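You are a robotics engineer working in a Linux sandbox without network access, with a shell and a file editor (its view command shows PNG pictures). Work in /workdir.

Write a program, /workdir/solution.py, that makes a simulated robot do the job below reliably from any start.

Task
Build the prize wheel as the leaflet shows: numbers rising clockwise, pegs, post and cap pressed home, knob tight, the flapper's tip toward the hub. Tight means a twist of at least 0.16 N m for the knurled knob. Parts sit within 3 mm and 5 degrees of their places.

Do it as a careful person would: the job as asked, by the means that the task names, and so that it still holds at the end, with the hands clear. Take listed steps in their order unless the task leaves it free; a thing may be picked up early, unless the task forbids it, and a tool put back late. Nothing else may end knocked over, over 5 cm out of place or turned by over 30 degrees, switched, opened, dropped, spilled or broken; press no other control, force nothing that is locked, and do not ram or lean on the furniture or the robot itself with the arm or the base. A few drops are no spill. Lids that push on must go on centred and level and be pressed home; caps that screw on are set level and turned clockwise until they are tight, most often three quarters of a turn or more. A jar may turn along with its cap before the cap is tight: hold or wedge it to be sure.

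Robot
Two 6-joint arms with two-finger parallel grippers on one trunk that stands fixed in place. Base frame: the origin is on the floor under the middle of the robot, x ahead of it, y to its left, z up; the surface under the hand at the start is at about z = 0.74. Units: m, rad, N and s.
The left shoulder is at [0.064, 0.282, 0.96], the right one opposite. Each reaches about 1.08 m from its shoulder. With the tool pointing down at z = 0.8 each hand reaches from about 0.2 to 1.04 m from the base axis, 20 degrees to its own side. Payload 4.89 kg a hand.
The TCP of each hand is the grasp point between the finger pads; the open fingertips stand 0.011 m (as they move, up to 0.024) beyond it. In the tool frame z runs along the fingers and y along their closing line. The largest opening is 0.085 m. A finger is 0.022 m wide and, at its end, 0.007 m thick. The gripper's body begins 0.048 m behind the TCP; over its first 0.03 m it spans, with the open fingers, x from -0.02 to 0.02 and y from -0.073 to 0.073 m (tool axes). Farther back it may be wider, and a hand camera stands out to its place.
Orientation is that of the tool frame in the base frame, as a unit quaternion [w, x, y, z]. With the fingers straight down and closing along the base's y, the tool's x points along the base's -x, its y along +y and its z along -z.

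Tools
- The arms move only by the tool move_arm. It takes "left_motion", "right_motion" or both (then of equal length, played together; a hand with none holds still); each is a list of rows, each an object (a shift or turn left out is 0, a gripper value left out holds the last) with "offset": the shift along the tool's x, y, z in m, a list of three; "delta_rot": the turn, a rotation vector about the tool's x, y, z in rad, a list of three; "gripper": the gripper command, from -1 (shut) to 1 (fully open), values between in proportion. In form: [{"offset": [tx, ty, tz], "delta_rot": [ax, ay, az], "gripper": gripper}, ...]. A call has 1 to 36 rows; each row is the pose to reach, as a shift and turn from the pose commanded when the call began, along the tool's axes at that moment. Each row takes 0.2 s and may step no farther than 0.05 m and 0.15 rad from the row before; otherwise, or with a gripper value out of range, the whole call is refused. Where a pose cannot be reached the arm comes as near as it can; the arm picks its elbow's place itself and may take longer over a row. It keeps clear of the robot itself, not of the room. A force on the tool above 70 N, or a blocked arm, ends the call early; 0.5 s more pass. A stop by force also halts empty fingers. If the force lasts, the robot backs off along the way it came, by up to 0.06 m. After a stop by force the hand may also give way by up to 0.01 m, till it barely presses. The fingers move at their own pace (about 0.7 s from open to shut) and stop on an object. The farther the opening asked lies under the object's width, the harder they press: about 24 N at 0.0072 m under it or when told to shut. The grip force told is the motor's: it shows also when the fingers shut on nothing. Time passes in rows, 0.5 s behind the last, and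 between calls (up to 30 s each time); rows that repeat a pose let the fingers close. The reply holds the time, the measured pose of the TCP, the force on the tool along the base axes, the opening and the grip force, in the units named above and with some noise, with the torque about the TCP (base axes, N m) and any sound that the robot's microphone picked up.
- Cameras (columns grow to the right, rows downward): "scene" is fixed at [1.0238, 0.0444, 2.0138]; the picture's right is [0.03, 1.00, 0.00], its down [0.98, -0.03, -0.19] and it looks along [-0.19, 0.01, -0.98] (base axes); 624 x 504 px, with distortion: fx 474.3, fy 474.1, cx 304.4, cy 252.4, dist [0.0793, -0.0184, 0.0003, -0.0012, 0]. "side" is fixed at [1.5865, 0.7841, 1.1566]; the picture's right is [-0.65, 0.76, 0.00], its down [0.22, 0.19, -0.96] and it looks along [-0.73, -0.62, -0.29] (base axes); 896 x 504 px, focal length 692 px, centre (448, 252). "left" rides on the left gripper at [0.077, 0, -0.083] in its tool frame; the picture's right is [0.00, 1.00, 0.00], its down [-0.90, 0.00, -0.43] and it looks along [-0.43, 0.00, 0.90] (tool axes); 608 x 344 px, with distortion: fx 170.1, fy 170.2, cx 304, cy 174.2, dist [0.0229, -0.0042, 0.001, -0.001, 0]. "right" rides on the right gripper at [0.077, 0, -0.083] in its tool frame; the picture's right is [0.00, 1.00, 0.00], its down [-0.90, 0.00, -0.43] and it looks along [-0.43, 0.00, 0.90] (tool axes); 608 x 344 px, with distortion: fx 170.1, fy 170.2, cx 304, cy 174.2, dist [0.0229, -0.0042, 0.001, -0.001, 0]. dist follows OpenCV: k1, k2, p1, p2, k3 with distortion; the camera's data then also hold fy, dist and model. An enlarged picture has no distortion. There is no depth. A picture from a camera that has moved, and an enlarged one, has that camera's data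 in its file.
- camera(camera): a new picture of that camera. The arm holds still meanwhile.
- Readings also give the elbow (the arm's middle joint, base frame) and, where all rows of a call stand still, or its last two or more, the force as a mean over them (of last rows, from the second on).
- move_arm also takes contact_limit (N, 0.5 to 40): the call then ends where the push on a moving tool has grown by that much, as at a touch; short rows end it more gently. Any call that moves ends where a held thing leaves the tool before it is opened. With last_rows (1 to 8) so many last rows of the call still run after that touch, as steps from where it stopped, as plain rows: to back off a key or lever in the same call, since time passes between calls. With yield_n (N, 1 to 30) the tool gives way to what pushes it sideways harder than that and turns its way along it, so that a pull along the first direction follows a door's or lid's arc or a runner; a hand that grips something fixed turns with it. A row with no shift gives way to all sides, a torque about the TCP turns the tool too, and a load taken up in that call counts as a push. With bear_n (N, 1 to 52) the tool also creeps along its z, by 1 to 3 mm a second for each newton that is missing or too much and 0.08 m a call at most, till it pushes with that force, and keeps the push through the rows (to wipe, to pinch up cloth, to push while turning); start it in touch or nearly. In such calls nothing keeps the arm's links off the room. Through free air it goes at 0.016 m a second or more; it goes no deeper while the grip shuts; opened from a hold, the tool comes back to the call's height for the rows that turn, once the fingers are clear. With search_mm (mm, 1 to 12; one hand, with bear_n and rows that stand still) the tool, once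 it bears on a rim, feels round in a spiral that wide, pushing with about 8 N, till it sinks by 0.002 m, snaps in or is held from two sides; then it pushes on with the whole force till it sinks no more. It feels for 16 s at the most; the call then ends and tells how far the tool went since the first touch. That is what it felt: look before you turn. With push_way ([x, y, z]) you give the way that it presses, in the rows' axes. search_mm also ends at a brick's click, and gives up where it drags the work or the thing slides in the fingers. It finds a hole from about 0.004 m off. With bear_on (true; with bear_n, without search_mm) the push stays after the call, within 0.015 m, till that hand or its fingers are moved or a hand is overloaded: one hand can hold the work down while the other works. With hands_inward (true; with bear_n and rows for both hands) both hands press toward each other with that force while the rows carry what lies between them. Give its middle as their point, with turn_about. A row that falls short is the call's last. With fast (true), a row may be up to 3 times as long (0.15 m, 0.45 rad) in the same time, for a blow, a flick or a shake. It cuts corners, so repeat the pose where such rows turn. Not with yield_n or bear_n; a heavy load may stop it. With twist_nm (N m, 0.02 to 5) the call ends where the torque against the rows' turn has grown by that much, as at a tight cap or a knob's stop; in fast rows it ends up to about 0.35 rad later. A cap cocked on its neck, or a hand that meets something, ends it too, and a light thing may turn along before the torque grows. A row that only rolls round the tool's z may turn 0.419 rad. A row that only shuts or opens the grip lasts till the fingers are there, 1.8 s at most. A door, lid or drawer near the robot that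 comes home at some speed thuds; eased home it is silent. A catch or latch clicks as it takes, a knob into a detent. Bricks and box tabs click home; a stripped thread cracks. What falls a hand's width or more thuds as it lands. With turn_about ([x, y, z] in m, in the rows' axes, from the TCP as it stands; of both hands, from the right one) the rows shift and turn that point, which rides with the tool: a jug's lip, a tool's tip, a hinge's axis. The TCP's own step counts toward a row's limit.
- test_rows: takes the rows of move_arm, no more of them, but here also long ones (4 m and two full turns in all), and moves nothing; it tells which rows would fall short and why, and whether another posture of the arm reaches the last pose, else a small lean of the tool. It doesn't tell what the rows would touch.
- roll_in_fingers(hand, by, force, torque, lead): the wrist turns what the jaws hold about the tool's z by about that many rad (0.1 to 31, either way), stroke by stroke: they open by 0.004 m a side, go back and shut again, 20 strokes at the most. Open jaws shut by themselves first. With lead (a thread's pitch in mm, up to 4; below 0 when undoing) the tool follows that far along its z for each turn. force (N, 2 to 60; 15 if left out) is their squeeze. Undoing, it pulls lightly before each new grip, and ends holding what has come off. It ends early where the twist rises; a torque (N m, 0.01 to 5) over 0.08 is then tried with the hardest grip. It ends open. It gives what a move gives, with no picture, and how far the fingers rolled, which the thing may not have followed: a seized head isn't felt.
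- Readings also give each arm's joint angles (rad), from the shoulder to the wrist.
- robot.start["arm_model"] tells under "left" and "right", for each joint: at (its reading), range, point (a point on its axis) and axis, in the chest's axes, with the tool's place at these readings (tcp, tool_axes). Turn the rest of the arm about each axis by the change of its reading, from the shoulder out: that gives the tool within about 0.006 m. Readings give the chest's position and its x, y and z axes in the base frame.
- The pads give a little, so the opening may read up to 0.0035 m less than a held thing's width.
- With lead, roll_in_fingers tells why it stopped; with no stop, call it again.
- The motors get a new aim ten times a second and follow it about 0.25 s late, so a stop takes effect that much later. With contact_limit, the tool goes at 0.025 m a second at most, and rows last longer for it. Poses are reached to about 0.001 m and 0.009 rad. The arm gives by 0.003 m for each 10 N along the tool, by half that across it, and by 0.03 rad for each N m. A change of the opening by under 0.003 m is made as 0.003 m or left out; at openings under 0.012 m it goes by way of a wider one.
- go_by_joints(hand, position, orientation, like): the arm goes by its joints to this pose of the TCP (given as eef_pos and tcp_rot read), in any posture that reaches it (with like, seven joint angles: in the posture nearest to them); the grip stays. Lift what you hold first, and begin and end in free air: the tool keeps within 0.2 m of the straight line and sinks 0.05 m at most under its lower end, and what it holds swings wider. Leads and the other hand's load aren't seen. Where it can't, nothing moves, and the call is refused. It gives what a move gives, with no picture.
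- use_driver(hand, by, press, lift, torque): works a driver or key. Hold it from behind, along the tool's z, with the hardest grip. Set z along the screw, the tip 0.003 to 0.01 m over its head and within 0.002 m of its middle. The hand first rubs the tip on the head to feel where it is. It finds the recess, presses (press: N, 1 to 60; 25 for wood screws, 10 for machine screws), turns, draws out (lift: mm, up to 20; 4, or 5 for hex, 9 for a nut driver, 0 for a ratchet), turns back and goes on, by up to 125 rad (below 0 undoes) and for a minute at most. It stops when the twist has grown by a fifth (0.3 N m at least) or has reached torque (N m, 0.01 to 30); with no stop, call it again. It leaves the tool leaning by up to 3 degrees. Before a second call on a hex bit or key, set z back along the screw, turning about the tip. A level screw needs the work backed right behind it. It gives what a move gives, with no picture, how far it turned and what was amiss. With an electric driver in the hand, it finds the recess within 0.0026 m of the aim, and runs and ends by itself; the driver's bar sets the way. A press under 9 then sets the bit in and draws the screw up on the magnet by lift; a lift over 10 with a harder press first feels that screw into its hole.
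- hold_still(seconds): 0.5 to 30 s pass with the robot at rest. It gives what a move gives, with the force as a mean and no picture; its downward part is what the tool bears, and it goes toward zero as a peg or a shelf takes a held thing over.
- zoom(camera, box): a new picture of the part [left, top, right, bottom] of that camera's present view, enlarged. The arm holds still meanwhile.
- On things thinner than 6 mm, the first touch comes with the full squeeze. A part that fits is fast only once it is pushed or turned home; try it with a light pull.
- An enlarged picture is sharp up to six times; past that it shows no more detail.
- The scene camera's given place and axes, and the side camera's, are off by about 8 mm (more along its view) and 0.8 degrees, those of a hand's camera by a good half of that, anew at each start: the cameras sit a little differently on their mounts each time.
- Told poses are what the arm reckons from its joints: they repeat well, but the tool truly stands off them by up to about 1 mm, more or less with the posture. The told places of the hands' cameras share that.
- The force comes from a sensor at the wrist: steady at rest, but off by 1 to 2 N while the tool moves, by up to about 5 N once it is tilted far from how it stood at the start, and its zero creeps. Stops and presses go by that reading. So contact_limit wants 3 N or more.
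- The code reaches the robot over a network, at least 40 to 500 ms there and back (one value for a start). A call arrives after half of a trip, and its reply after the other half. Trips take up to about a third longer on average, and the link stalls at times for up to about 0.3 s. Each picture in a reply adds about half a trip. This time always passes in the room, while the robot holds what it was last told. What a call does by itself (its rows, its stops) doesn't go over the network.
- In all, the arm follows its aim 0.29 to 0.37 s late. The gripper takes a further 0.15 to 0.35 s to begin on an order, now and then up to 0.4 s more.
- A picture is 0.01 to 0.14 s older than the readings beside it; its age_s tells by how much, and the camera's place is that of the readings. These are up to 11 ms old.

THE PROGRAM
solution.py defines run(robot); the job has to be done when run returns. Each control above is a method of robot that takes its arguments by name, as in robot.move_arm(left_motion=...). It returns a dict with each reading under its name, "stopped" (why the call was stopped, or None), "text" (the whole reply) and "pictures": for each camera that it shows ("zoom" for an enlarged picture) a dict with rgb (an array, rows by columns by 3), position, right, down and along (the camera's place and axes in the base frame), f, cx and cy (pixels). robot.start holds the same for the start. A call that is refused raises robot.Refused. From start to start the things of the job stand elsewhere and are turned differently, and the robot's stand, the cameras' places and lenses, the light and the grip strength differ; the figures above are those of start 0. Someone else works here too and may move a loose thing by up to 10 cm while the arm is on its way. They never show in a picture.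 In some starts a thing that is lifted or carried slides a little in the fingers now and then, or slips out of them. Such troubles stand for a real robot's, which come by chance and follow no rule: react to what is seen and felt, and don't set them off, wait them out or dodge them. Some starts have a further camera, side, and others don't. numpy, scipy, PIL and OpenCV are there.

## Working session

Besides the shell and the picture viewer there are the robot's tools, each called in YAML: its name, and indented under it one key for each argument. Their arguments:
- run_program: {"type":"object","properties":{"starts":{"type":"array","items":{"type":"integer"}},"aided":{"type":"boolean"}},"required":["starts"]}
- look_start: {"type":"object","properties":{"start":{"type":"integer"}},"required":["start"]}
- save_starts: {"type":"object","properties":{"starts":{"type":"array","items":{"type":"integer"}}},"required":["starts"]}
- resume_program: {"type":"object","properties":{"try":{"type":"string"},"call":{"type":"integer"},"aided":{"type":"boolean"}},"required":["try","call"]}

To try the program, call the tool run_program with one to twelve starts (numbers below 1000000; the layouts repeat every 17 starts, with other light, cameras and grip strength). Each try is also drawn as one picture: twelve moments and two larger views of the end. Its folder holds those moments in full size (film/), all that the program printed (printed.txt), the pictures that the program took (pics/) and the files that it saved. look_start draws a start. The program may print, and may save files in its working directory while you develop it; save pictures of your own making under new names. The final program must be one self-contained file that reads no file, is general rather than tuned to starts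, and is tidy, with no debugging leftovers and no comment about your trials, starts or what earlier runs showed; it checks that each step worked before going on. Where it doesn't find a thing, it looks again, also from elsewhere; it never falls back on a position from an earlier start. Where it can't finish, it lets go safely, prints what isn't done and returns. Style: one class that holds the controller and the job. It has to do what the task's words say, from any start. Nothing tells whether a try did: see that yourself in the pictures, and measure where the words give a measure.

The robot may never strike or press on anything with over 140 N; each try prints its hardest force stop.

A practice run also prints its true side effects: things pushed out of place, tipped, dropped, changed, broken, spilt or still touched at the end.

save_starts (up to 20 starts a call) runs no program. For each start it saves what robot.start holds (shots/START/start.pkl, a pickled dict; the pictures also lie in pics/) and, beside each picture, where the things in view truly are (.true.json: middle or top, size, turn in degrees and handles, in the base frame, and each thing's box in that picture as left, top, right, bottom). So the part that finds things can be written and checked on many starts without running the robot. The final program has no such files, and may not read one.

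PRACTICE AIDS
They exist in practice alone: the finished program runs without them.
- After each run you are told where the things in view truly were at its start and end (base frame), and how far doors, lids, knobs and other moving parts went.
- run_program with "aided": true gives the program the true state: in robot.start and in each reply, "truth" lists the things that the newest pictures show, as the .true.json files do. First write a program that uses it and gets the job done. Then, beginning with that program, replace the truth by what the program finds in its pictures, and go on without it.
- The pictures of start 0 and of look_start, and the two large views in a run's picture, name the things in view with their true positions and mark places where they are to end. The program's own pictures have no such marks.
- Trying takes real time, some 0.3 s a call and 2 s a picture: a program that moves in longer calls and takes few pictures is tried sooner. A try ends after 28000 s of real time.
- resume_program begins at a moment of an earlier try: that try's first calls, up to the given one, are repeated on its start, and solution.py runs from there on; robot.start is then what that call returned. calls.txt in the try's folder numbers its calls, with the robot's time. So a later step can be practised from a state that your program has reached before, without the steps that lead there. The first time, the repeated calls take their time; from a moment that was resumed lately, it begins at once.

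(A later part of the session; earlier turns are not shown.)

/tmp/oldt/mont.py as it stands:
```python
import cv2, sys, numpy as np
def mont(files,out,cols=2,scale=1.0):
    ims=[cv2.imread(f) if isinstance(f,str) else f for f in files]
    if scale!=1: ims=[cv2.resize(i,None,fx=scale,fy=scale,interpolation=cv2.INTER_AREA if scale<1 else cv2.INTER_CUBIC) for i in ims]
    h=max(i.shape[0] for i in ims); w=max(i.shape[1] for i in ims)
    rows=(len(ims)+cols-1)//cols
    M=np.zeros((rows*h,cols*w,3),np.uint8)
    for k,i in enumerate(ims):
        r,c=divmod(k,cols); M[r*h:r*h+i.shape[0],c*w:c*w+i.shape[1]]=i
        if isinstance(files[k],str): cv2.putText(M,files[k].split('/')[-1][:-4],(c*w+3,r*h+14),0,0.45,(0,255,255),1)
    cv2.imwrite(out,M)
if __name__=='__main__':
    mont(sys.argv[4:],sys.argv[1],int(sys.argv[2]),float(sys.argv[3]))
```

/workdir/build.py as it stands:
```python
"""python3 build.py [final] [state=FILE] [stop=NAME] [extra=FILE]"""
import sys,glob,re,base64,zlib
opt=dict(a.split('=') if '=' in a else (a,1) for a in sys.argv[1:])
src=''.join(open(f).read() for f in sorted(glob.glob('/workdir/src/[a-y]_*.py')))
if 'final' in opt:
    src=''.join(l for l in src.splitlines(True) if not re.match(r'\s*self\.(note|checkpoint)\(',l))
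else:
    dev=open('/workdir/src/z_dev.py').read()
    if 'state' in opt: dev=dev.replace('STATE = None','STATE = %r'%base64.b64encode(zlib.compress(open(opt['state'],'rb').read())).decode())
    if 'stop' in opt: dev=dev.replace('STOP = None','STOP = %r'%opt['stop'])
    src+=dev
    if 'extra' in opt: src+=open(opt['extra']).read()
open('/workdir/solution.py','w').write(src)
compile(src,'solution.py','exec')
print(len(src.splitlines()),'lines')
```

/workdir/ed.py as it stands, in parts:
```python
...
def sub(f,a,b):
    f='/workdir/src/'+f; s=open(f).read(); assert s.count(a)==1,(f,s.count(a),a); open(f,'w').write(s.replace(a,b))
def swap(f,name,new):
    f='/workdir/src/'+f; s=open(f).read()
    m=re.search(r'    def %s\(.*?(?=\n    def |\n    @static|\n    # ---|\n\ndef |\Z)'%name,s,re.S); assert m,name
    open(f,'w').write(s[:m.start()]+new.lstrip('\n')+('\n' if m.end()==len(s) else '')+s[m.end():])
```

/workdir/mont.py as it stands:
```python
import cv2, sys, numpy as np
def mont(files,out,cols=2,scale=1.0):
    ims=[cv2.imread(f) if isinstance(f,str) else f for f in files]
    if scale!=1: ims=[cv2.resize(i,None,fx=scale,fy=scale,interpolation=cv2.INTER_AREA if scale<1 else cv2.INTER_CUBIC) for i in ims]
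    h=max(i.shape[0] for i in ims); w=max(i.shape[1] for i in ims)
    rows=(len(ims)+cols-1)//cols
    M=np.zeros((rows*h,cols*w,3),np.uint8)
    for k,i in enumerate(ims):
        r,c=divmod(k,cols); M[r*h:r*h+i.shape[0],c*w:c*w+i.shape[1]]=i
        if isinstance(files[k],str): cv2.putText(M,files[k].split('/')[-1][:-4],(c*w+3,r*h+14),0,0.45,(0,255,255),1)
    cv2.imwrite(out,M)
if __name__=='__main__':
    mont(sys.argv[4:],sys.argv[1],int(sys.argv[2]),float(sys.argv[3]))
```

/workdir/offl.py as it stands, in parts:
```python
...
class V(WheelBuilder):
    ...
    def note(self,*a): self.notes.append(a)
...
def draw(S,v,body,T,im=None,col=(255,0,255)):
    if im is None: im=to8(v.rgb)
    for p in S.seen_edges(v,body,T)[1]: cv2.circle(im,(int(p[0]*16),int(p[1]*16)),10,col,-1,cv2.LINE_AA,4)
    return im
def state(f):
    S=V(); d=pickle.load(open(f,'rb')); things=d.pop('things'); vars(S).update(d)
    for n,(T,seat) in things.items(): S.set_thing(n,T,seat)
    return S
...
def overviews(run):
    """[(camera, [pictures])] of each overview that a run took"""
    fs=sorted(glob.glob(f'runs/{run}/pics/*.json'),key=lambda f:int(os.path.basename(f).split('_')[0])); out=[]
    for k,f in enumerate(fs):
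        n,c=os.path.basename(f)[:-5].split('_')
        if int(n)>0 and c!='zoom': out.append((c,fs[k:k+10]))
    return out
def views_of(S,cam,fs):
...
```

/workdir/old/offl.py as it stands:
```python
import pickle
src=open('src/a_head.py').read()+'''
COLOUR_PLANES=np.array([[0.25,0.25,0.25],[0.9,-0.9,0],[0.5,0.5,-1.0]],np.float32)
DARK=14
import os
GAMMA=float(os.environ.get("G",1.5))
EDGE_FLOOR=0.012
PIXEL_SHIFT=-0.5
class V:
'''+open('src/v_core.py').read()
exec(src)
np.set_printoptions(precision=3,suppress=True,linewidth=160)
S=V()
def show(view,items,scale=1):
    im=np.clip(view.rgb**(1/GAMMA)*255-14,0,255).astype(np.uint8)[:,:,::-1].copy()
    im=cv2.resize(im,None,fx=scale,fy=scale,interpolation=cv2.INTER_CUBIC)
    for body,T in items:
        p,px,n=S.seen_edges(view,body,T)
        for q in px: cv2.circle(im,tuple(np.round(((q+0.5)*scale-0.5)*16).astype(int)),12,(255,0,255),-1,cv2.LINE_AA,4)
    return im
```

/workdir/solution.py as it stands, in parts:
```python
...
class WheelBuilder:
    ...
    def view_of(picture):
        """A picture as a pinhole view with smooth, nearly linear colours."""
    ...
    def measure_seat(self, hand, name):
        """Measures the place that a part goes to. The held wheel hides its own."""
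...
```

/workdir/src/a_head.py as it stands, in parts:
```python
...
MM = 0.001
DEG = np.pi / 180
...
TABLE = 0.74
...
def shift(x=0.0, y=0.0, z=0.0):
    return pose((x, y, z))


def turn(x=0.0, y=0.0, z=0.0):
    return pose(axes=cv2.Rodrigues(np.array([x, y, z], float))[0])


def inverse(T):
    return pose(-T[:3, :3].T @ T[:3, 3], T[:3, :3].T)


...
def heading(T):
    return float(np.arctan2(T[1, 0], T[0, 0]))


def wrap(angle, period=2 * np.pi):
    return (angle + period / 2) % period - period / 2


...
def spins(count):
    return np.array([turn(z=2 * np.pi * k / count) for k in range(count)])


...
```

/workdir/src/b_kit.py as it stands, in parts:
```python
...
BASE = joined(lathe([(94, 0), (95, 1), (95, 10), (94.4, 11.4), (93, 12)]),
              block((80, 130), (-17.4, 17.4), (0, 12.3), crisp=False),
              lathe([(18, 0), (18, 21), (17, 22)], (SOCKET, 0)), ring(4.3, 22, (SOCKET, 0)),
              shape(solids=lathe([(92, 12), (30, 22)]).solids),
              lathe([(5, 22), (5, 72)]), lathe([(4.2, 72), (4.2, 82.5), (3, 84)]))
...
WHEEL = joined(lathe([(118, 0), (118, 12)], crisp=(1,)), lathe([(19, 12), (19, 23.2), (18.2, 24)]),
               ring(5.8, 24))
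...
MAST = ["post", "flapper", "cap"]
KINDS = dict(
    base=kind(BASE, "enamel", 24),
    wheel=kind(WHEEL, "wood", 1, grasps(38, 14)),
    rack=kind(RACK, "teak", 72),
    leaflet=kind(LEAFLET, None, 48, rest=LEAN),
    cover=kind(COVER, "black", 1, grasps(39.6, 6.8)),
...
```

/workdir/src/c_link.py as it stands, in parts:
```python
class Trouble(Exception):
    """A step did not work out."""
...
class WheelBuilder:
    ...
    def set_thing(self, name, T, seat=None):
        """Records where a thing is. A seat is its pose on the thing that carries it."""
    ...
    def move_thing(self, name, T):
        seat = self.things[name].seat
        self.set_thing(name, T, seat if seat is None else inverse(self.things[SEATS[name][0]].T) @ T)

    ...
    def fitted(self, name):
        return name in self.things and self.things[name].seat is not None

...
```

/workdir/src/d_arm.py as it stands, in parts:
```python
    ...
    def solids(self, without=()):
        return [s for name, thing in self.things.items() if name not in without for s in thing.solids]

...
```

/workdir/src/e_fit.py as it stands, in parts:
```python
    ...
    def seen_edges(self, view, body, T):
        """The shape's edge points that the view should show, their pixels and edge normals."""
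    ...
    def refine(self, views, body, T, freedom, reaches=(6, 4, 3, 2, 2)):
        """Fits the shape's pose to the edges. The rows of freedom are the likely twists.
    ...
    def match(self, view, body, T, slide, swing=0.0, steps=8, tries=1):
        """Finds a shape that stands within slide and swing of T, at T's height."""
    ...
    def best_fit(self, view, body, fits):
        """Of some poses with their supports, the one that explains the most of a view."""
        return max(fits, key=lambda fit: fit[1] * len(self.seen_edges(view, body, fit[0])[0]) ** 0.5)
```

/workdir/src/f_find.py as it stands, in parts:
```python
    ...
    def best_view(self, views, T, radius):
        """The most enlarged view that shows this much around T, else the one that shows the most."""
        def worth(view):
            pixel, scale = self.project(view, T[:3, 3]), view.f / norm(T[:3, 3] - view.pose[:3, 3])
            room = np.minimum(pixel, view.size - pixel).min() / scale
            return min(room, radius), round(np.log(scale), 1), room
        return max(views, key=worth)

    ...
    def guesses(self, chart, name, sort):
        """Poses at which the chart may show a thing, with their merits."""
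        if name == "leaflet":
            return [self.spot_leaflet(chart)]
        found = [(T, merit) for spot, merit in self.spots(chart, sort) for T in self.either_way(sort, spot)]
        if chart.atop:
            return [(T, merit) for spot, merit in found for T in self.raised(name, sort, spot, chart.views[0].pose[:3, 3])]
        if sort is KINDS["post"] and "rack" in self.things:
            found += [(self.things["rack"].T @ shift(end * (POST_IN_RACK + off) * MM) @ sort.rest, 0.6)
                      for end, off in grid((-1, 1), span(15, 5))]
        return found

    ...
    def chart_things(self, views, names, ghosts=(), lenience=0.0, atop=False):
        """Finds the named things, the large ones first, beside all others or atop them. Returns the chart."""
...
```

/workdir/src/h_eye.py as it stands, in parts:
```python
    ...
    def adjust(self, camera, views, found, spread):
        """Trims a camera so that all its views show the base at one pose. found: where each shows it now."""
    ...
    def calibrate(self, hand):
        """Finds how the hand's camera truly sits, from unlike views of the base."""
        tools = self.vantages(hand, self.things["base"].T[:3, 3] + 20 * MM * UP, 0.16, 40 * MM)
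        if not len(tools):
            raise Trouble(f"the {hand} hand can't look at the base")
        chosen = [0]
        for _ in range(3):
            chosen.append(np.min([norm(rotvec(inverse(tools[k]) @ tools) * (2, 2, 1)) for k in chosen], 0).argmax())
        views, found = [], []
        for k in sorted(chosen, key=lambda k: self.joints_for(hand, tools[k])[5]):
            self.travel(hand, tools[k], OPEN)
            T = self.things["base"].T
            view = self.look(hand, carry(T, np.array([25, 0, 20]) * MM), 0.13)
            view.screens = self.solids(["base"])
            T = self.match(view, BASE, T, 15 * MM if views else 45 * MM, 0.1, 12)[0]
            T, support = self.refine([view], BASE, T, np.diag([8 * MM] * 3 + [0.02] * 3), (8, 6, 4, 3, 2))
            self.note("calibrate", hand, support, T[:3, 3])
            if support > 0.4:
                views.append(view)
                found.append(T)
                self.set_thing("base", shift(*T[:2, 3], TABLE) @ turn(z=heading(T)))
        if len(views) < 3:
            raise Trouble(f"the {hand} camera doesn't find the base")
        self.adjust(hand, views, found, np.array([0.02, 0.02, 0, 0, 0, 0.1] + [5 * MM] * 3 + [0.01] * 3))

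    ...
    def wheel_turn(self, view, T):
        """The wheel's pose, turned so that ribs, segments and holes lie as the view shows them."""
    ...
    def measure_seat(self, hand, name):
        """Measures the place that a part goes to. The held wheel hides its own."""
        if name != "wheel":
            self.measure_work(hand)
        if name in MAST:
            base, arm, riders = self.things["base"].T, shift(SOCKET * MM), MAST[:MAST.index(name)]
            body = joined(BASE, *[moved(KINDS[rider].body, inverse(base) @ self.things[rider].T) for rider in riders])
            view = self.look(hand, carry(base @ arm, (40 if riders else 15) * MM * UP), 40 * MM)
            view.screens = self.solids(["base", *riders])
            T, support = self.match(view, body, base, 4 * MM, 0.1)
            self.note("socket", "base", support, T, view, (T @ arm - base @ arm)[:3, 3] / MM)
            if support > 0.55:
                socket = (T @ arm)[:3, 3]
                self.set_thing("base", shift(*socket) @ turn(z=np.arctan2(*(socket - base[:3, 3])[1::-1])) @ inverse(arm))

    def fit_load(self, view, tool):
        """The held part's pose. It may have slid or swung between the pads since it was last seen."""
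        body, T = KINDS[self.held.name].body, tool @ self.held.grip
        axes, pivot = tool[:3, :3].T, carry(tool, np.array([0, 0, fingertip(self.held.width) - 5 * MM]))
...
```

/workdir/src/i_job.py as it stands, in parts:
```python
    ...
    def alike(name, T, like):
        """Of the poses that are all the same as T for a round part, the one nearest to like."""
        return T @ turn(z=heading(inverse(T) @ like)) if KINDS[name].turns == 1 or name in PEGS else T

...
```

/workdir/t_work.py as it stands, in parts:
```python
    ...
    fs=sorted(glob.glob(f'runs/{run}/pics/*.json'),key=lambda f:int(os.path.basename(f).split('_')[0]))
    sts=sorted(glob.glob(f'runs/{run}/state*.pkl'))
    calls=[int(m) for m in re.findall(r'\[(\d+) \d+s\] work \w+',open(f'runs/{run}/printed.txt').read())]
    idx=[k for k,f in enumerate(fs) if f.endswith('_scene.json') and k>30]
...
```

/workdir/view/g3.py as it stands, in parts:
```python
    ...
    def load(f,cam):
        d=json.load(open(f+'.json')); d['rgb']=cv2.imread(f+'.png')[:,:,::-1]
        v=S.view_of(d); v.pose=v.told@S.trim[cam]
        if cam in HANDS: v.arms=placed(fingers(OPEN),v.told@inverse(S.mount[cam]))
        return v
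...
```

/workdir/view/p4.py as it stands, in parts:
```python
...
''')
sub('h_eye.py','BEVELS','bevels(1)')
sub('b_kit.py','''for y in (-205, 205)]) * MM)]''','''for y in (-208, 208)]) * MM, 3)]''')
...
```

```bash
cd /workdir && cat > t_head.py <<'EOF'
from offl import *
run='058_start267'
S=V(); S.trim={c:np.eye(4) for c in('scene','left','right')}
P=f'runs/{run}/pics/'
ov=overviews(run)
vs=views_of(S,'scene',ov[0][1])
S.chart_things(vs,['base'])
print('first',S.things['base'].T[:3,3],heading(S.things['base'].T)/DEG,[ (n[2],n[3],heading(n[4])/DEG) for n in S.notes])
seen=S.things['base'].T
S.set_thing('base',shift(0.74,-0.09,TABLE)@turn(z=90*DEG))
close=views_of(S,'scene',[P+'042_zoom.json'])[0]; close.screens=[]
seen=S.match(close,BASE,seen,25*MM,0.1,12)[0]
seen,sup=S.refine([close],BASE,seen,np.diag([0.01,0.01,0.03,0,0,0.05]),(8,6,4,3,2)); print(seen[:3,3],heading(seen)/DEG,sup)
S.adjust("scene",[close],[seen],np.array([0]*6+[8*MM,8*MM,25*MM]+[0.015]*3)); print(S.notes[-1])
base=S.things['base'].T
ims=[draw(S,close,BASE,base)]
for k in (484,664,712):
    S.set_thing('base',base)
    S.set_thing('wheel',base@shift(z=32*MM),shift(z=32*MM))
    v=views_of(S,'scene',[P+f'{k}_zoom.json'])[0]
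    T=S.things['wheel'].T; v.screens=S.solids(['wheel'])
    found,sup=S.match(v,WHEEL,T,0.11,steps=25)
    print(k,(found-T)[:3,3]/MM,sup)
    im=draw(S,v,WHEEL,found)
    S.set_thing("base", shift(*(found - T)[:2, 3]) @ base)
    v.screens=S.solids(['base'])
    b,s=S.match(v,BASE,S.things['base'].T,3*MM,np.pi); print('  base',heading(b)/DEG,s,len(S.seen_edges(v,BASE,b)[0]))
    ims.append(draw(S,v,BASE,b,im,(0,255,255)))
mont(ims,'view/m.png',2,1.2)
EOF
python3 t_head.py
```

```text
first [ 0.741 -0.091  0.74 ] 33.41253110249663 [(0.4967043101787567, 1.180369257926941, 33.41253110249663)]
[ 0.741 -0.091  0.741] 39.01326775153732 0.6075544953346252
('adjust', 'scene', np.float64(0.8048780487804879), array([ 7.744, -0.566,  3.392,  0.433, -4.327, -3.635]), array([ 0.74, -0.09,  0.74]))
484 [ 0.542 -0.054  0.009] 0.9468122720718384
  base 91.04218847159959 0.9252273440361023 192
664 [-0.11  -0.677  0.008] 0.8561347126960754
  base 90.78383339321682 0.8683821558952332 191
712 [-0.133 -0.672  0.008] 0.8500788807868958
  base 92.75650226237323 0.8509364128112793 192
```

View /workdir/view/m.png

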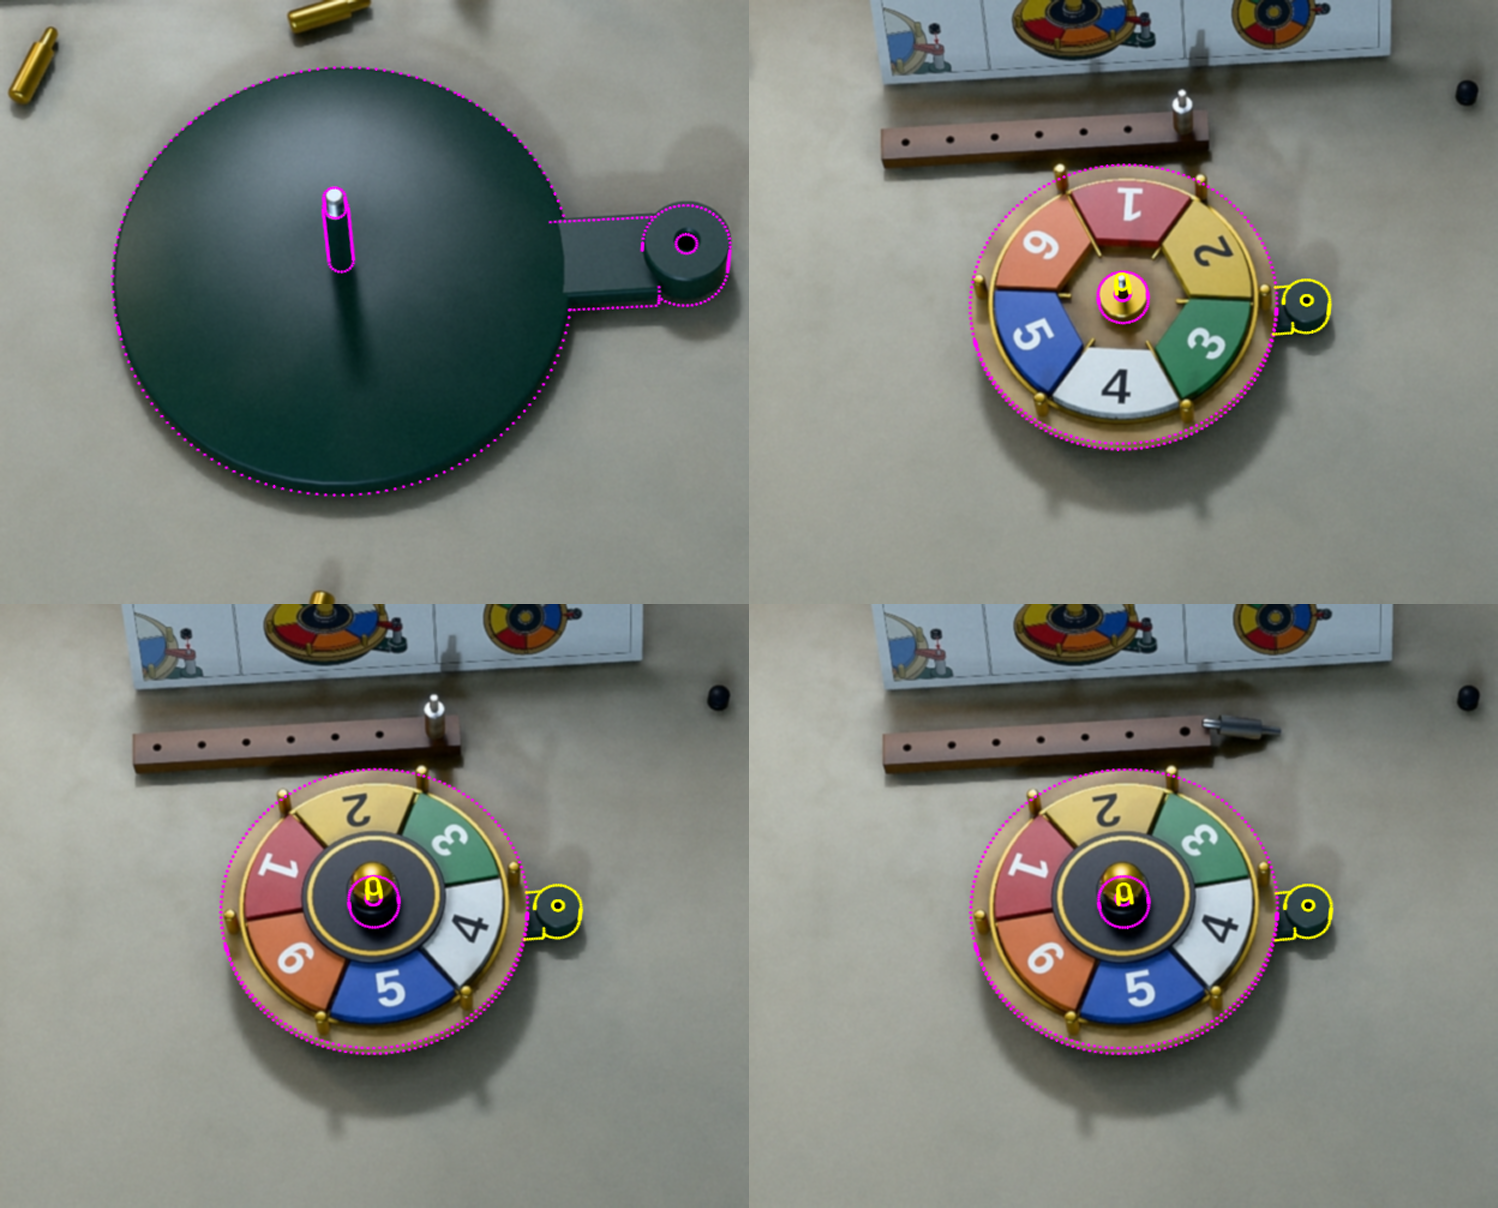

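```bash
cd /workdir && nproc && cat runs/0[45]*/printed.txt | grep -E "socket base" | awk '{print $5}' | sort -n | awk '{a[NR]=$1} END{print NR; for(i=1;i<=25;i++) printf a[i]" "; print ""; print a[int(NR/10)],a[int(NR/2)]}'
grep -E "socket base 0\.[0-5]" runs/0[45]*/printed.txt | cut -c1-170 | head -30
cat > t_head2.py <<'EOF'
from offl import *
from multiprocessing import Pool
cv2.setNumThreads(1)
def one(run):
    try:
        S=V(); S.trim={c:np.eye(4) for c in('scene','left','right')}
        ov=overviews(run)
        if not ov or ov[0][0]!='scene' or int(os.path.basename(ov[0][1][0]).split('_')[0])>3: return None
        vs=views_of(S,'scene',ov[0][1])
        S.chart_things(vs,['base']); T=S.things['base'].T
        n=max(S.notes,key=lambda n:n[3]+0.5*n[2])
        v=S.best_view(vs,T,0.22); v.screens=[]
        t=time.time()
        a,sa=S.match(v,BASE,T,3*MM,0.1); b,sb=S.match(v,BASE,T,3*MM,np.pi)
        return '%s h %.1f merit %.2f near %.1f %.2f full %.1f %.2f  %.1fs'%(run,heading(T)/DEG,n[2],heading(a)/DEG,sa,heading(b)/DEG,sb,time.time()-t)
    except Exception as e: return run+' '+repr(e)
runs={}
for r in sorted(glob.glob('runs/0*_start*')):
    if os.path.exists(r+'/pics/002_scene.json'): runs[r.split('start')[1]]=r[5:]
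print(len(runs))
with Pool(4) as p:
    for o in p.imap(one,runs.values()):
        if o: print(o,flush=True)
EOF
OMP_NUM_THREADS=1 timeout 500 python3 t_head2.py > head2.txt; wc -l head2.txt; sort -k5 -n head2.txt | head -12; echo; sort -k11 -n head2.txt | head -6; awk '{d=$3<0?-$3:$3; f=$10<0?-$10:$10; if ((d-90)^2>16 || (f-90)^2>16) print}' head2.txt
```

```text
2
185
0 0.624 0.6349 0.6466 0.6601 0.6604 0.6655 0.6748 0.6811 0.6813 0.6826 0.6836 0.6932 0.6935 0.6942 0.6973 0.7022 0.7035 0.7038 0.7072 0.7075 0.7094 0.7102 0.7106 0.713 
0.7035 0.7778
111 head2.txt
110
043_start209 h 90.8 merit 0.50 near 90.8 0.64 full 90.8 0.64  1.0s
058_start267 h 33.4 merit 0.50 near 30.1 0.67 full -179.8 0.84  0.3s
043_start220 h 90.2 merit 0.52 near 90.2 0.90 full 90.2 0.90  0.8s
049_start179 h 90.8 merit 0.52 near 90.8 0.90 full 90.8 0.90  0.9s
055_start250 h 91.3 merit 0.53 near 91.2 0.91 full 91.2 0.91  0.1s
058_start271 h 89.9 merit 0.53 near 89.9 0.64 full 89.9 0.64  0.7s
028_start30 h 89.0 merit 0.54 near 88.9 0.89 full 88.9 0.89  0.2s
028_start29 h 89.5 merit 0.55 near 89.3 0.97 full 89.3 0.97  0.2s
043_start206 h 89.5 merit 0.55 near 89.7 0.95 full 89.7 0.95  0.2s
048_start177 h 90.9 merit 0.55 near 90.9 0.72 full 90.9 0.72  0.7s
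019_start19 h 90.5 merit 0.56 near 90.6 0.90 full 90.6 0.90  0.2s

110
043_start209 h 90.8 merit 0.50 near 90.8 0.64 full 90.8 0.64  1.0s
058_start271 h 89.9 merit 0.53 near 89.9 0.64 full 89.9 0.64  0.7s
019_start20 h 91.1 merit 0.62 near 91.1 0.66 full 91.1 0.66  1.0s
048_start177 h 90.9 merit 0.55 near 90.9 0.72 full 90.9 0.72  0.7s
055_start254 h 91.3 merit 0.65 near 91.3 0.73 full 91.3 0.73  0.9s
110
058_start267 h 33.4 merit 0.50 near 30.1 0.67 full -179.8 0.84  0.3s
```

```bash
cd /workdir && grep -B6 -A6 -E "socket base 0 " runs/0[45]*/printed.txt | cut -c1-190
cat > t_head3.py <<'EOF'
from offl import *
from multiprocessing import Pool
cv2.setNumThreads(1)
class W(V):
    def guesses(self,chart,name,sort):
        found=super().guesses(chart,name,sort)
        return [(T@spin,merit) for T,merit in found[:1] for spin in spins(sort.turns)]+found[1:]
def one(run):
    try:
        S=W(); S.trim={c:np.eye(4) for c in('scene','left','right')}
        ov=overviews(run)
        if not ov or ov[0][0]!='scene' or int(os.path.basename(ov[0][1][0]).split('_')[0])>3: return None
        vs=views_of(S,'scene',ov[0][1]); t=time.time()
        S.chart_things(vs,['base']); T=S.things['base'].T
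        sc=[(n[3]+0.5*n[2],heading(n[4])/DEG) for n in S.notes]
        best=max(sc); second=max(s for s in sc if abs(wrap(s[1]-best[1],360))>8)
        return '%s h %.1f best %.2f second %.2f at %.0f margin %.2f %.1fs'%(run,heading(T)/DEG,best[0],*second,best[0]-second[0],time.time()-t)
    except Exception as e: return run+' '+repr(e)
runs={}
for r in sorted(glob.glob('runs/0*_start*')):
    if os.path.exists(r+'/pics/002_scene.json'): runs[r.split('start')[1]]=r[5:]
with Pool(2) as p:
    for o in p.imap(one,list(runs.values())[::-1]):
        if o: print(o,flush=True)
EOF
OMP_NUM_THREADS=1 timeout 400 python3 t_head3.py > head3.txt; wc -l head3.txt; grep start267 head3.txt; sort -k11 -n head3.txt | head -12; awk '{d=$3<0?-$3:$3; if ((d-90)^2>16) print}' head3.txt
```

```text
runs/056_start242/printed.txt-[406 675s] plan base right SHOVE [ 0.01 -0.  ] cost 3.5
runs/056_start242/printed.txt-[408 681s] locate wheel 0.9466 (803.4 -155.0 31.3 h-86.0 t0.0) v086
runs/056_start242/printed.txt-[410 685s] at grasp [-0.04 -0.2  -0.42 -2.71 -3.55  2.41] [ 0.2 -0.1  0. ]
runs/056_start242/printed.txt-   stop: stopped in row 2 (right hand): the force on the tool changed by as much as was asked; the commanded pose now l
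runs/056_start242/printed.txt-[413 690s] slid [ 6.56 -0.7  -0.72 -2.45 27.76  7.76] [-27.1   3.9   5.1]
runs/056_start242/printed.txt-[419 696s] locate wheel 0.9234 (810.2 -156.1 31.4 h-84.3 t0.0) v087
runs/056_start242/printed.txt:[420 696s] socket base 0 (810.1 -156.3 0.0 h92.3 t0.0) v088 [0. 0. 0.]
runs/056_start242/printed.txt-Setback: the base doesn't slide.
runs/056_start242/printed.txt-[422 701s] work wheel 0.8854 (810.1 -156.3 31.4 h-84.3 t0.0)
runs/056_start242/printed.txt-[423 701s] locate leaflet 0.9981 (561.8 -120.0 -0.2 h0.3 t61.0) v089
runs/056_start242/printed.txt-== checkpoint 433 real 196
runs/056_start242/printed.txt-[433 701s] plan peg 6 right  tilt 20 w10 cost 4.7 turn 0 [ 0.56 -0.63]
runs/056_start242/printed.txt-[435 716s] locate peg 6 0.9645 (767.7 -7.1 4.8 h-104.8 t90.0) v090
110 head3.txt
058_start267 h 90.7 best 2.03 second 1.71 at -180 margin 0.32 5.3s
019_start17 h 92.0 best 1.59 second 1.50 at 83 margin 0.09 4.1s
047_start233 h 89.0 best 1.76 second 1.66 at 178 margin 0.11 4.4s
019_start20 h 91.1 best 1.71 second 1.59 at 82 margin 0.13 4.2s
028_start30 h 89.0 best 1.94 second 1.79 at -163 margin 0.15 3.1s
058_start271 h 89.9 best 1.73 second 1.57 at 172 margin 0.16 5.3s
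032_start3 h 91.4 best 1.64 second 1.46 at 82 margin 0.17 4.4s
042_start178 h 90.5 best 2.08 second 1.91 at -19 margin 0.17 3.2s
050_start238 h 91.5 best 1.64 second 1.47 at 82 margin 0.17 4.7s
055_start251 h 90.0 best 1.98 second 1.81 at -162 margin 0.17 4.4s
019_start18 h -89.2 best 1.74 second 1.55 at -98 margin 0.18 4.2s
043_start218 h 89.9 best 1.69 second 1.50 at 177 margin 0.18 4.4s
047_start237 h 90.3 best 1.92 second 1.74 at 175 margin 0.18 4.7s
```

```bash
cd /workdir && cat ed.py && python3 - <<'EOF'
from ed import *
sub('f_find.py','''        if sort is KINDS["post"] and "rack" in self.things:
''','''        if name == "base":  # under glare its colour doesn't tell which way its arm points
            found += [(T @ spin, merit - 0.2) for T, merit in found[:1] for spin in spins(sort.turns)[1:]]
        if sort is KINDS["post"] and "rack" in self.things:
''')
sub('h_eye.py','''            view.screens = self.solids(["base"])
            self.set_thing("base", self.match(view, BASE, self.things["base"].T, 3 * MM, np.pi)[0])
        if support > 0.5 and top == "wheel":
            self.move_thing(top, self.alike(top, self.things[top].T, self.wheel_turn(view, found)))
''','''        self.find_arm(view)
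        if support > 0.5 and top == "wheel":
            self.move_thing(top, self.alike(top, self.things[top].T, self.wheel_turn(view, found)))

    def find_arm(self, view):
        """Sees which way the base's arm points. It counts as turned only if it fits clearly better so."""
        view.screens = self.solids(["base"])
        (_, as_known), (T, support) = (self.match(view, BASE, self.things["base"].T, 3 * MM, swing, tries=4)
                                       for swing in (0, np.pi))
        self.note("arm", as_known, support, T)
        if support > max(as_known + 0.15, 0.65):
            self.set_thing("base", T)
''')
sub('h_eye.py','''@ inverse(arm))

    def fit_load''','''@ inverse(arm))
            elif support < 0.4 and not riders and len(self.seen_edges(view, body, base)[0]) > 60:
                raise Trouble("the socket isn't where it was")

    def fit_load''')
EOF
cat > t_arm.py <<'EOF'
from offl import *
import re
from multiprocessing import Pool
cv2.setNumThreads(1)
def one(run):
    res=[]
    try:
        fs=sorted(glob.glob(f'runs/{run}/pics/*.json'),key=lambda f:int(os.path.basename(f).split('_')[0]))
        sts=sorted(glob.glob(f'runs/{run}/state*.pkl'))
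        calls=[int(m) for m in re.findall(r'\[(\d+) \d+s\] work \w+',open(f'runs/{run}/printed.txt').read())]
        idx=[k for k,f in enumerate(fs) if f.endswith('_scene.json') and k>50]
        if len(idx)!=len(calls): return res
        for c,k in zip(calls,idx):
            later=[s for s in sts if int(s[-8:-4])>c]
            if not later: continue
            S=state(later[0]); S.notes=[]
            v=views_of(S,'scene',[fs[k-2]])[0]
            T0=S.things['base'].T; out=[]
            for a in (0,7,-60,175):
                S.set_thing('base',T0@turn(z=a*DEG)); S.find_arm(v); n=S.notes[-1]
                out.append('| %.2f %.2f far %.1f err %.1f'%(n[1],n[2],heading(inverse(T0)@n[3])/DEG,heading(inverse(T0)@S.things['base'].T)/DEG))
            res.append(' '.join([run,str(c),'w%d m%d'%(S.fitted('wheel'),sum(map(S.fitted,MAST))),*out]))
    except Exception as e: res.append(run+' '+repr(e))
    return res
with Pool(2) as p:
    for o in p.imap(one,[r[5:] for r in sorted(glob.glob('runs/04[3-9]_*')+glob.glob('runs/05[0-5]_*'))][::-1]):
        for l in o: print(l,flush=True)
EOF
OMP_NUM_THREADS=1 timeout 280 python3 t_arm.py > arm.txt; wc -l arm.txt; head -8 arm.txt; echo ... changed at truth; awk '$11!=0' arm.txt | head -20; echo ... not recovered;  awk '($18^2>16||$25^2>16||$32^2>16)' arm.txt | head -40
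```

```text
import re
def sub(f,a,b):
    f='/workdir/src/'+f; s=open(f).read(); assert s.count(a)==1,(f,s.count(a),a); open(f,'w').write(s.replace(a,b))
def swap(f,name,new):
    f='/workdir/src/'+f; s=open(f).read()
    m=re.search(r'    def %s\(.*?(?=\n    def |\n    @static|\n    # ---|\n\ndef |\Z)'%name,s,re.S); assert m,name
    open(f,'w').write(s[:m.start()]+new.lstrip('\n')+('\n' if m.end()==len(s) else '')+s[m.end():])
75 arm.txt
055_start260 379 w1 m0 | 0.93 0.93 far 0.1 err -0.0 | 0.46 0.93 far 0.1 err 0.1 | 0.35 0.92 far 0.1 err 0.1 | 0.36 0.94 far 0.1 err 0.1
055_start260 578 w1 m0 | 0.95 0.96 far -0.6 err -0.0 | 0.35 0.96 far -0.6 err -0.6 | 0.26 0.97 far -1.7 err -1.7 | 0.08 0.97 far -1.7 err -1.7
055_start259 625 w1 m1 | 0.97 0.97 far -0.3 err 0.0 | 0.61 0.77 far 1.2 err 1.2 | 0.39 0.77 far -0.6 err -0.6 | 0.02 0.77 far -0.6 err -0.6
055_start258 120 w1 m0 | 0.83 0.82 far 0.6 err 0.0 | 0.37 0.89 far 2.7 err 2.7 | 0.30 0.81 far 0.6 err 0.6 | 0.26 0.89 far 2.6 err 2.6
055_start258 421 w1 m0 | 0.86 0.85 far 0.5 err 0.0 | 0.35 0.83 far 0.6 err 0.6 | 0.30 0.83 far 0.6 err 0.6 | 0.28 0.83 far 0.6 err 0.6
055_start256 120 w1 m0 | 0.84 0.86 far -0.2 err -0.0 | 0.42 0.85 far -0.2 err -0.2 | 0.36 0.85 far -0.2 err -0.2 | 0.38 0.86 far -0.2 err -0.2
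055_start256 496 w1 m0 | 0.89 0.87 far -0.1 err -0.0 | 0.40 0.88 far -0.2 err -0.2 | 0.35 0.63 far 88.6 err -60.0 | 0.35 0.89 far -0.2 err -0.2
055_start253 142 w1 m0 | 0.86 0.88 far 0.3 err 0.0 | 0.49 0.91 far 0.3 err 0.3 | 0.51 0.88 far 0.3 err 0.3 | 0.35 0.89 far 0.3 err 0.3
... changed at truth
... not recovered
055_start256 496 w1 m0 | 0.89 0.87 far -0.1 err -0.0 | 0.40 0.88 far -0.2 err -0.2 | 0.35 0.63 far 88.6 err -60.0 | 0.35 0.89 far -0.2 err -0.2
055_start251 598 w1 m1 | 0.95 0.95 far -0.0 err 0.0 | 0.53 0.89 far 0.3 err 0.3 | 0.39 0.58 far 98.3 err -60.0 | 0.11 0.88 far 0.7 err 0.7
050_start238 624 w1 m2 | 0.92 0.92 far 0.5 err -0.0 | 0.61 0.65 far -0.5 err 7.0 | 0.45 0.64 far 0.4 err -60.0 | 0.16 0.57 far -4.9 err 175.0
047_start211 397 w1 m0 | 0.74 0.70 far 0.5 err -0.0 | 0.59 0.71 far 0.4 err 7.0 | 0.36 0.70 far 0.5 err 0.5 | 0.28 0.70 far 0.5 err 0.5
043_start219 416 w1 m0 | 0.93 0.94 far 0.4 err 0.0 | 0.43 0.93 far 0.4 err 0.4 | 0.50 0.61 far 84.6 err -60.0 | 0.37 0.93 far 0.4 err 0.4
043_start219 480 w1 m0 | 0.93 0.94 far 0.3 err 0.0 | 0.41 0.94 far 0.3 err 0.3 | 0.46 0.64 far 79.6 err -60.0 | 0.36 0.94 far 0.3 err 0.3
043_start208 409 w1 m0 | 0.92 0.92 far 0.1 err 0.0 | 0.40 0.92 far 0.1 err 0.1 | 0.40 0.78 far 70.3 err 70.3 | 0.35 0.92 far 0.1 err 0.1
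043_start207 141 w1 m0 | 0.73 0.79 far 2.0 err -0.0 | 0.66 0.79 far 2.0 err 7.0 | 0.47 0.79 far 1.9 err 1.9 | 0.23 0.79 far 1.7 err 1.7
043_start207 247 w1 m0 | 0.79 0.79 far 0.0 err -0.0 | 0.67 0.79 far 0.1 err 7.0 | 0.53 0.77 far 0.1 err 0.1 | 0.27 0.80 far 1.9 err 1.9
043_start207 460 w1 m0 | 0.73 0.83 far 2.0 err -0.0 | 0.67 0.77 far 0.9 err 7.0 | 0.49 0.82 far 2.0 err 2.0 | 0.26 0.83 far 2.0 err 2.0
043_start204 610 w1 m2 | 0.98 0.96 far 1.3 err -0.0 | 0.70 0.72 far 0.1 err 7.0 | 0.37 0.68 far -0.5 err -0.5 | 0.17 0.64 far 1.4 err 175.0
```

```bash
cd /workdir && python3 - <<'EOF'
from ed import *
swap('h_eye.py','find_arm','''
    def find_arm(self, view):
        """Sees which way the base's arm points. It counts as turned only if it fits clearly better so."""
        base, view.screens = self.things["base"].T, self.solids(["base"])
        as_known = self.match(view, BASE, base, 3 * MM)[1]
        fits = [self.match(view, BASE, base @ spin, 3 * MM, 30 * DEG, tries=2) for spin in spins(6)]
        T, support = self.best_fit(view, BASE, fits)
        self.note("arm", as_known, support, T)
        if support > max(as_known + 0.15, 0.65):
            self.set_thing("base", T)
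''')
EOF
OMP_NUM_THREADS=1 timeout 280 python3 t_arm.py > arm.txt; wc -l arm.txt; echo ... changed at truth; awk '$11!=0' arm.txt | head -20; echo ... not recovered;  awk '($18^2>16||$25^2>16||$32^2>16)' arm.txt | head -40; sed -n '/def find_work/,/def find_leaflet/p' src/h_eye.py
```

```text
75 arm.txt
... changed at truth
... not recovered
055_start259 625 w1 m1 | 0.97 0.97 far -0.3 err 0.0 | 0.61 0.76 far 1.1 err 7.0 | 0.37 0.78 far -0.7 err -0.7 | 0.00 0.76 far 0.7 err 0.7
050_start238 124 w1 m0 | 0.79 0.79 far -0.2 err -0.0 | 0.64 0.79 far -0.2 err 7.0 | 0.27 0.79 far -0.2 err -0.2 | 0.21 0.79 far -0.2 err -0.2
050_start238 624 w1 m2 | 0.90 0.92 far -0.7 err -0.0 | 0.61 0.65 far -0.5 err 7.0 | 0.40 0.65 far -0.8 err -60.0 | 0.16 0.64 far 0.4 err 175.0
047_start211 397 w1 m0 | 0.74 0.70 far 0.5 err -0.0 | 0.59 0.70 far 0.5 err 7.0 | 0.36 0.70 far 0.5 err 0.5 | 0.25 0.70 far 0.5 err 0.5
043_start207 141 w1 m0 | 0.72 0.79 far 2.0 err -0.0 | 0.66 0.79 far 2.0 err 7.0 | 0.47 0.79 far 2.0 err 2.0 | 0.19 0.78 far 2.0 err 2.0
043_start207 247 w1 m0 | 0.79 0.79 far 0.0 err -0.0 | 0.67 0.78 far 0.1 err 7.0 | 0.48 0.79 far 0.0 err 0.0 | 0.25 0.77 far 0.1 err 0.1
043_start207 460 w1 m0 | 0.73 0.83 far 2.0 err -0.0 | 0.67 0.77 far 0.9 err 7.0 | 0.47 0.82 far 2.0 err 2.0 | 0.20 0.83 far 2.0 err 2.0
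043_start204 610 w1 m2 | 0.98 0.96 far 1.3 err -0.0 | 0.59 0.71 far 1.4 err 7.0 | 0.37 0.63 far -0.1 err -60.0 | 0.17 0.64 far 1.5 err 175.0
    def find_work(self):
        """Follows the base, with all that is on it, if it has been pushed away, and sees how the wheel is turned."""
        top = "wheel" if self.fitted("wheel") else "base"
        T = self.things[top].T
        view = self.look("scene", T[:3, 3], 0.24)
        view.screens = self.solids([top])
        found, support = self.match(view, KINDS[top].body, T, 0.11, steps=25)
        self.note("work", top, support, found)
        if support > 0.5 and norm((found - T)[:2, 3]) > 5 * MM:
            self.set_thing("base", shift(*(found - T)[:2, 3]) @ self.things["base"].T)
        self.find_arm(view)
        if support > 0.5 and top == "wheel":
            self.move_thing(top, self.alike(top, self.things[top].T, self.wheel_turn(view, found)))

    def find_arm(self, view):
        """Sees which way the base's arm points. It counts as turned only if it fits clearly better so."""
        base, view.screens = self.things["base"].T, self.solids(["base"])
        as_known = self.match(view, BASE, base, 3 * MM)[1]
        fits = [self.match(view, BASE, base @ spin, 3 * MM, 30 * DEG, tries=2) for spin in spins(6)]
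        T, support = self.best_fit(view, BASE, fits)
        self.note("arm", as_known, support, T)
        if support > max(as_known + 0.15, 0.65):
            self.set_thing("base", T)

    def find_leaflet(self):
```

```bash
cd /workdir && cat > t_head4.py <<'EOF'
from offl import *
run='058_start267'; P=f'runs/{run}/pics/'
S=V(); S.trim={c:np.eye(4) for c in('scene','left','right')}
vs=views_of(S,'scene',overviews(run)[0][1]); t=time.time()
S.chart_things(vs,list(KINDS)); print(heading(S.things['base'].T)/DEG,len(S.things),time.time()-t)
# the view in which the socket was expected
d=json.load(open(P+'640_zoom.json')); d['rgb']=cv2.imread(P+'640_zoom.png')[:,:,::-1]; v=S.view_of(d)
S.set_thing('base',shift(0.74,-0.09,TABLE)@turn(z=7*DEG)); S.set_thing('wheel',S.things['base'].T@shift(z=32*MM),shift(z=32*MM))
S.measure_work=lambda hand:None; S.look=lambda *a:v
try: S.measure_seat('left','post'); print('no trouble',S.notes[-1][2])
except Trouble as e: print('Trouble',e,S.notes[-1][2])
EOF
python3 t_head4.py; python3 build.py final; awk 'length>130' solution.py | wc -l
python3 - <<'EOF'
import cv2,glob,numpy as np
from mont import mont
ims=[]
for r in sorted(glob.glob('runs/058_*')):
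    f=sorted(glob.glob(r+'/film/*.png'))[-1]; im=cv2.imread(f)
    hsv=cv2.cvtColor(im,cv2.COLOR_BGR2HSV); m=((hsv[...,1]>150)&(hsv[...,2]>90)).astype(np.float32); m[:110]=0; m[:, :60]=0; m[:,-60:]=0
    b=cv2.GaussianBlur(m,(0,0),22); y,x=np.unravel_index(b.argmax(),b.shape)
    c=cv2.resize(cv2.getRectSubPix(im,(170,150),(float(x),float(y))),None,fx=2.2,fy=2.2,interpolation=cv2.INTER_CUBIC)
    cv2.putText(c,r[-3:],(4,18),0,0.6,(0,255,255),2); ims.append(c)
mont(ims,'view/m.png',4,1)
EOF
```

```text
90.65705793868536 22 13.235280990600586
Trouble the socket isn't where it was 0.053826652467250824
2114 lines
0
```

View /workdir/view/m.png

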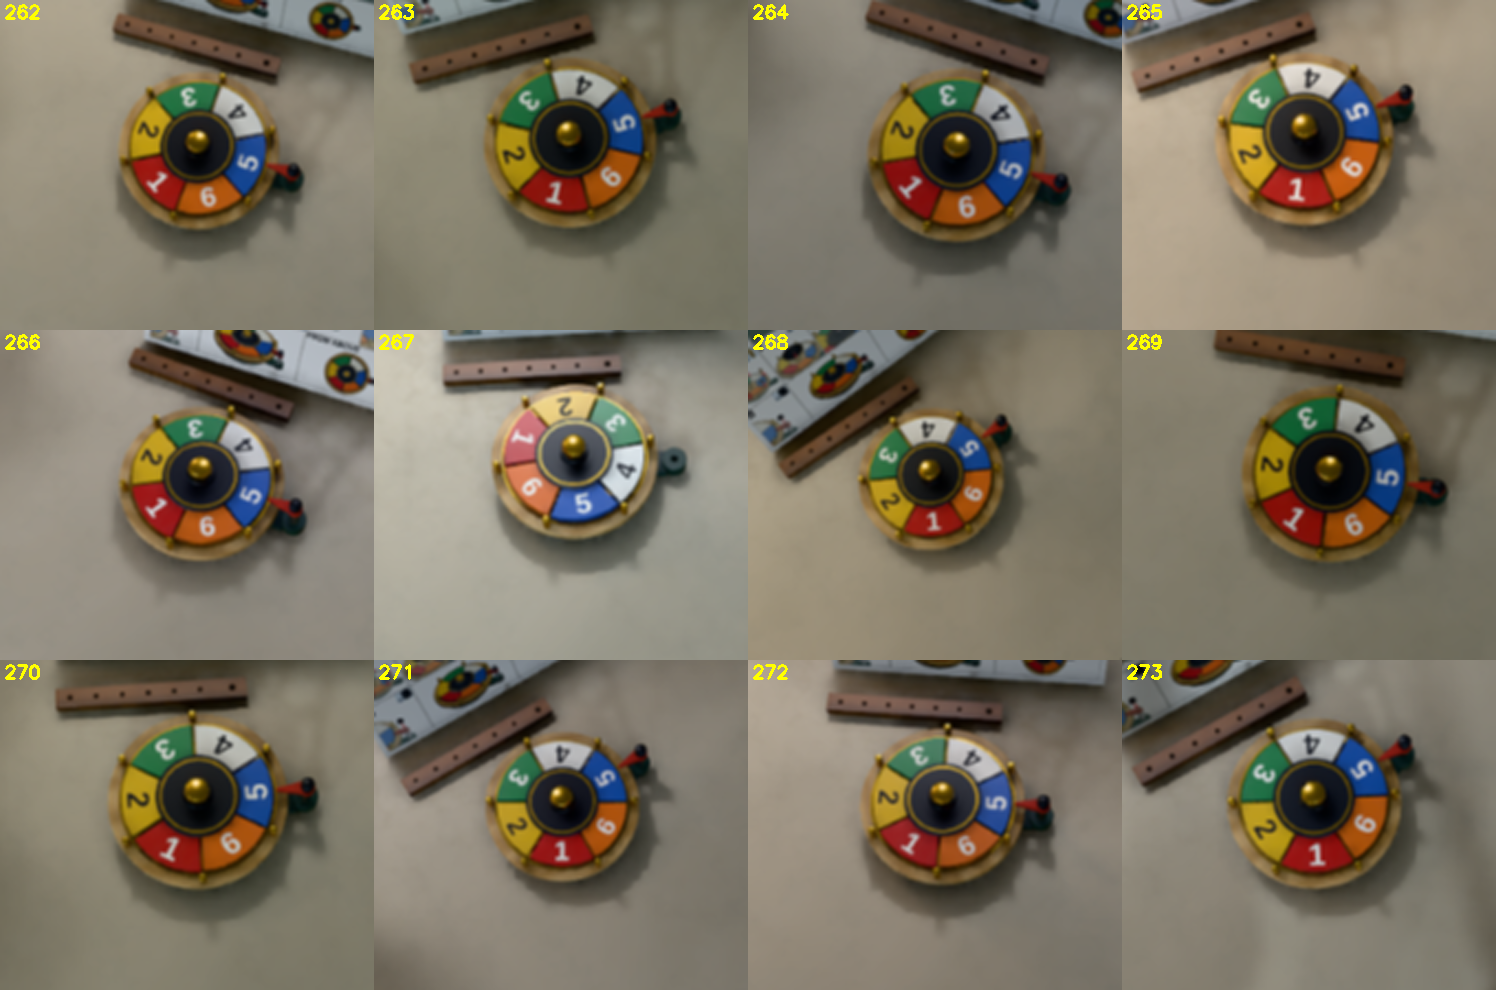

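```bash
cd /workdir && cp solution.py old/solution_final_1510.py && cp -r src old/src_1510 && md5sum solution.py
```

```text
9c652388454f323222a063a40e65869c  solution.py
```

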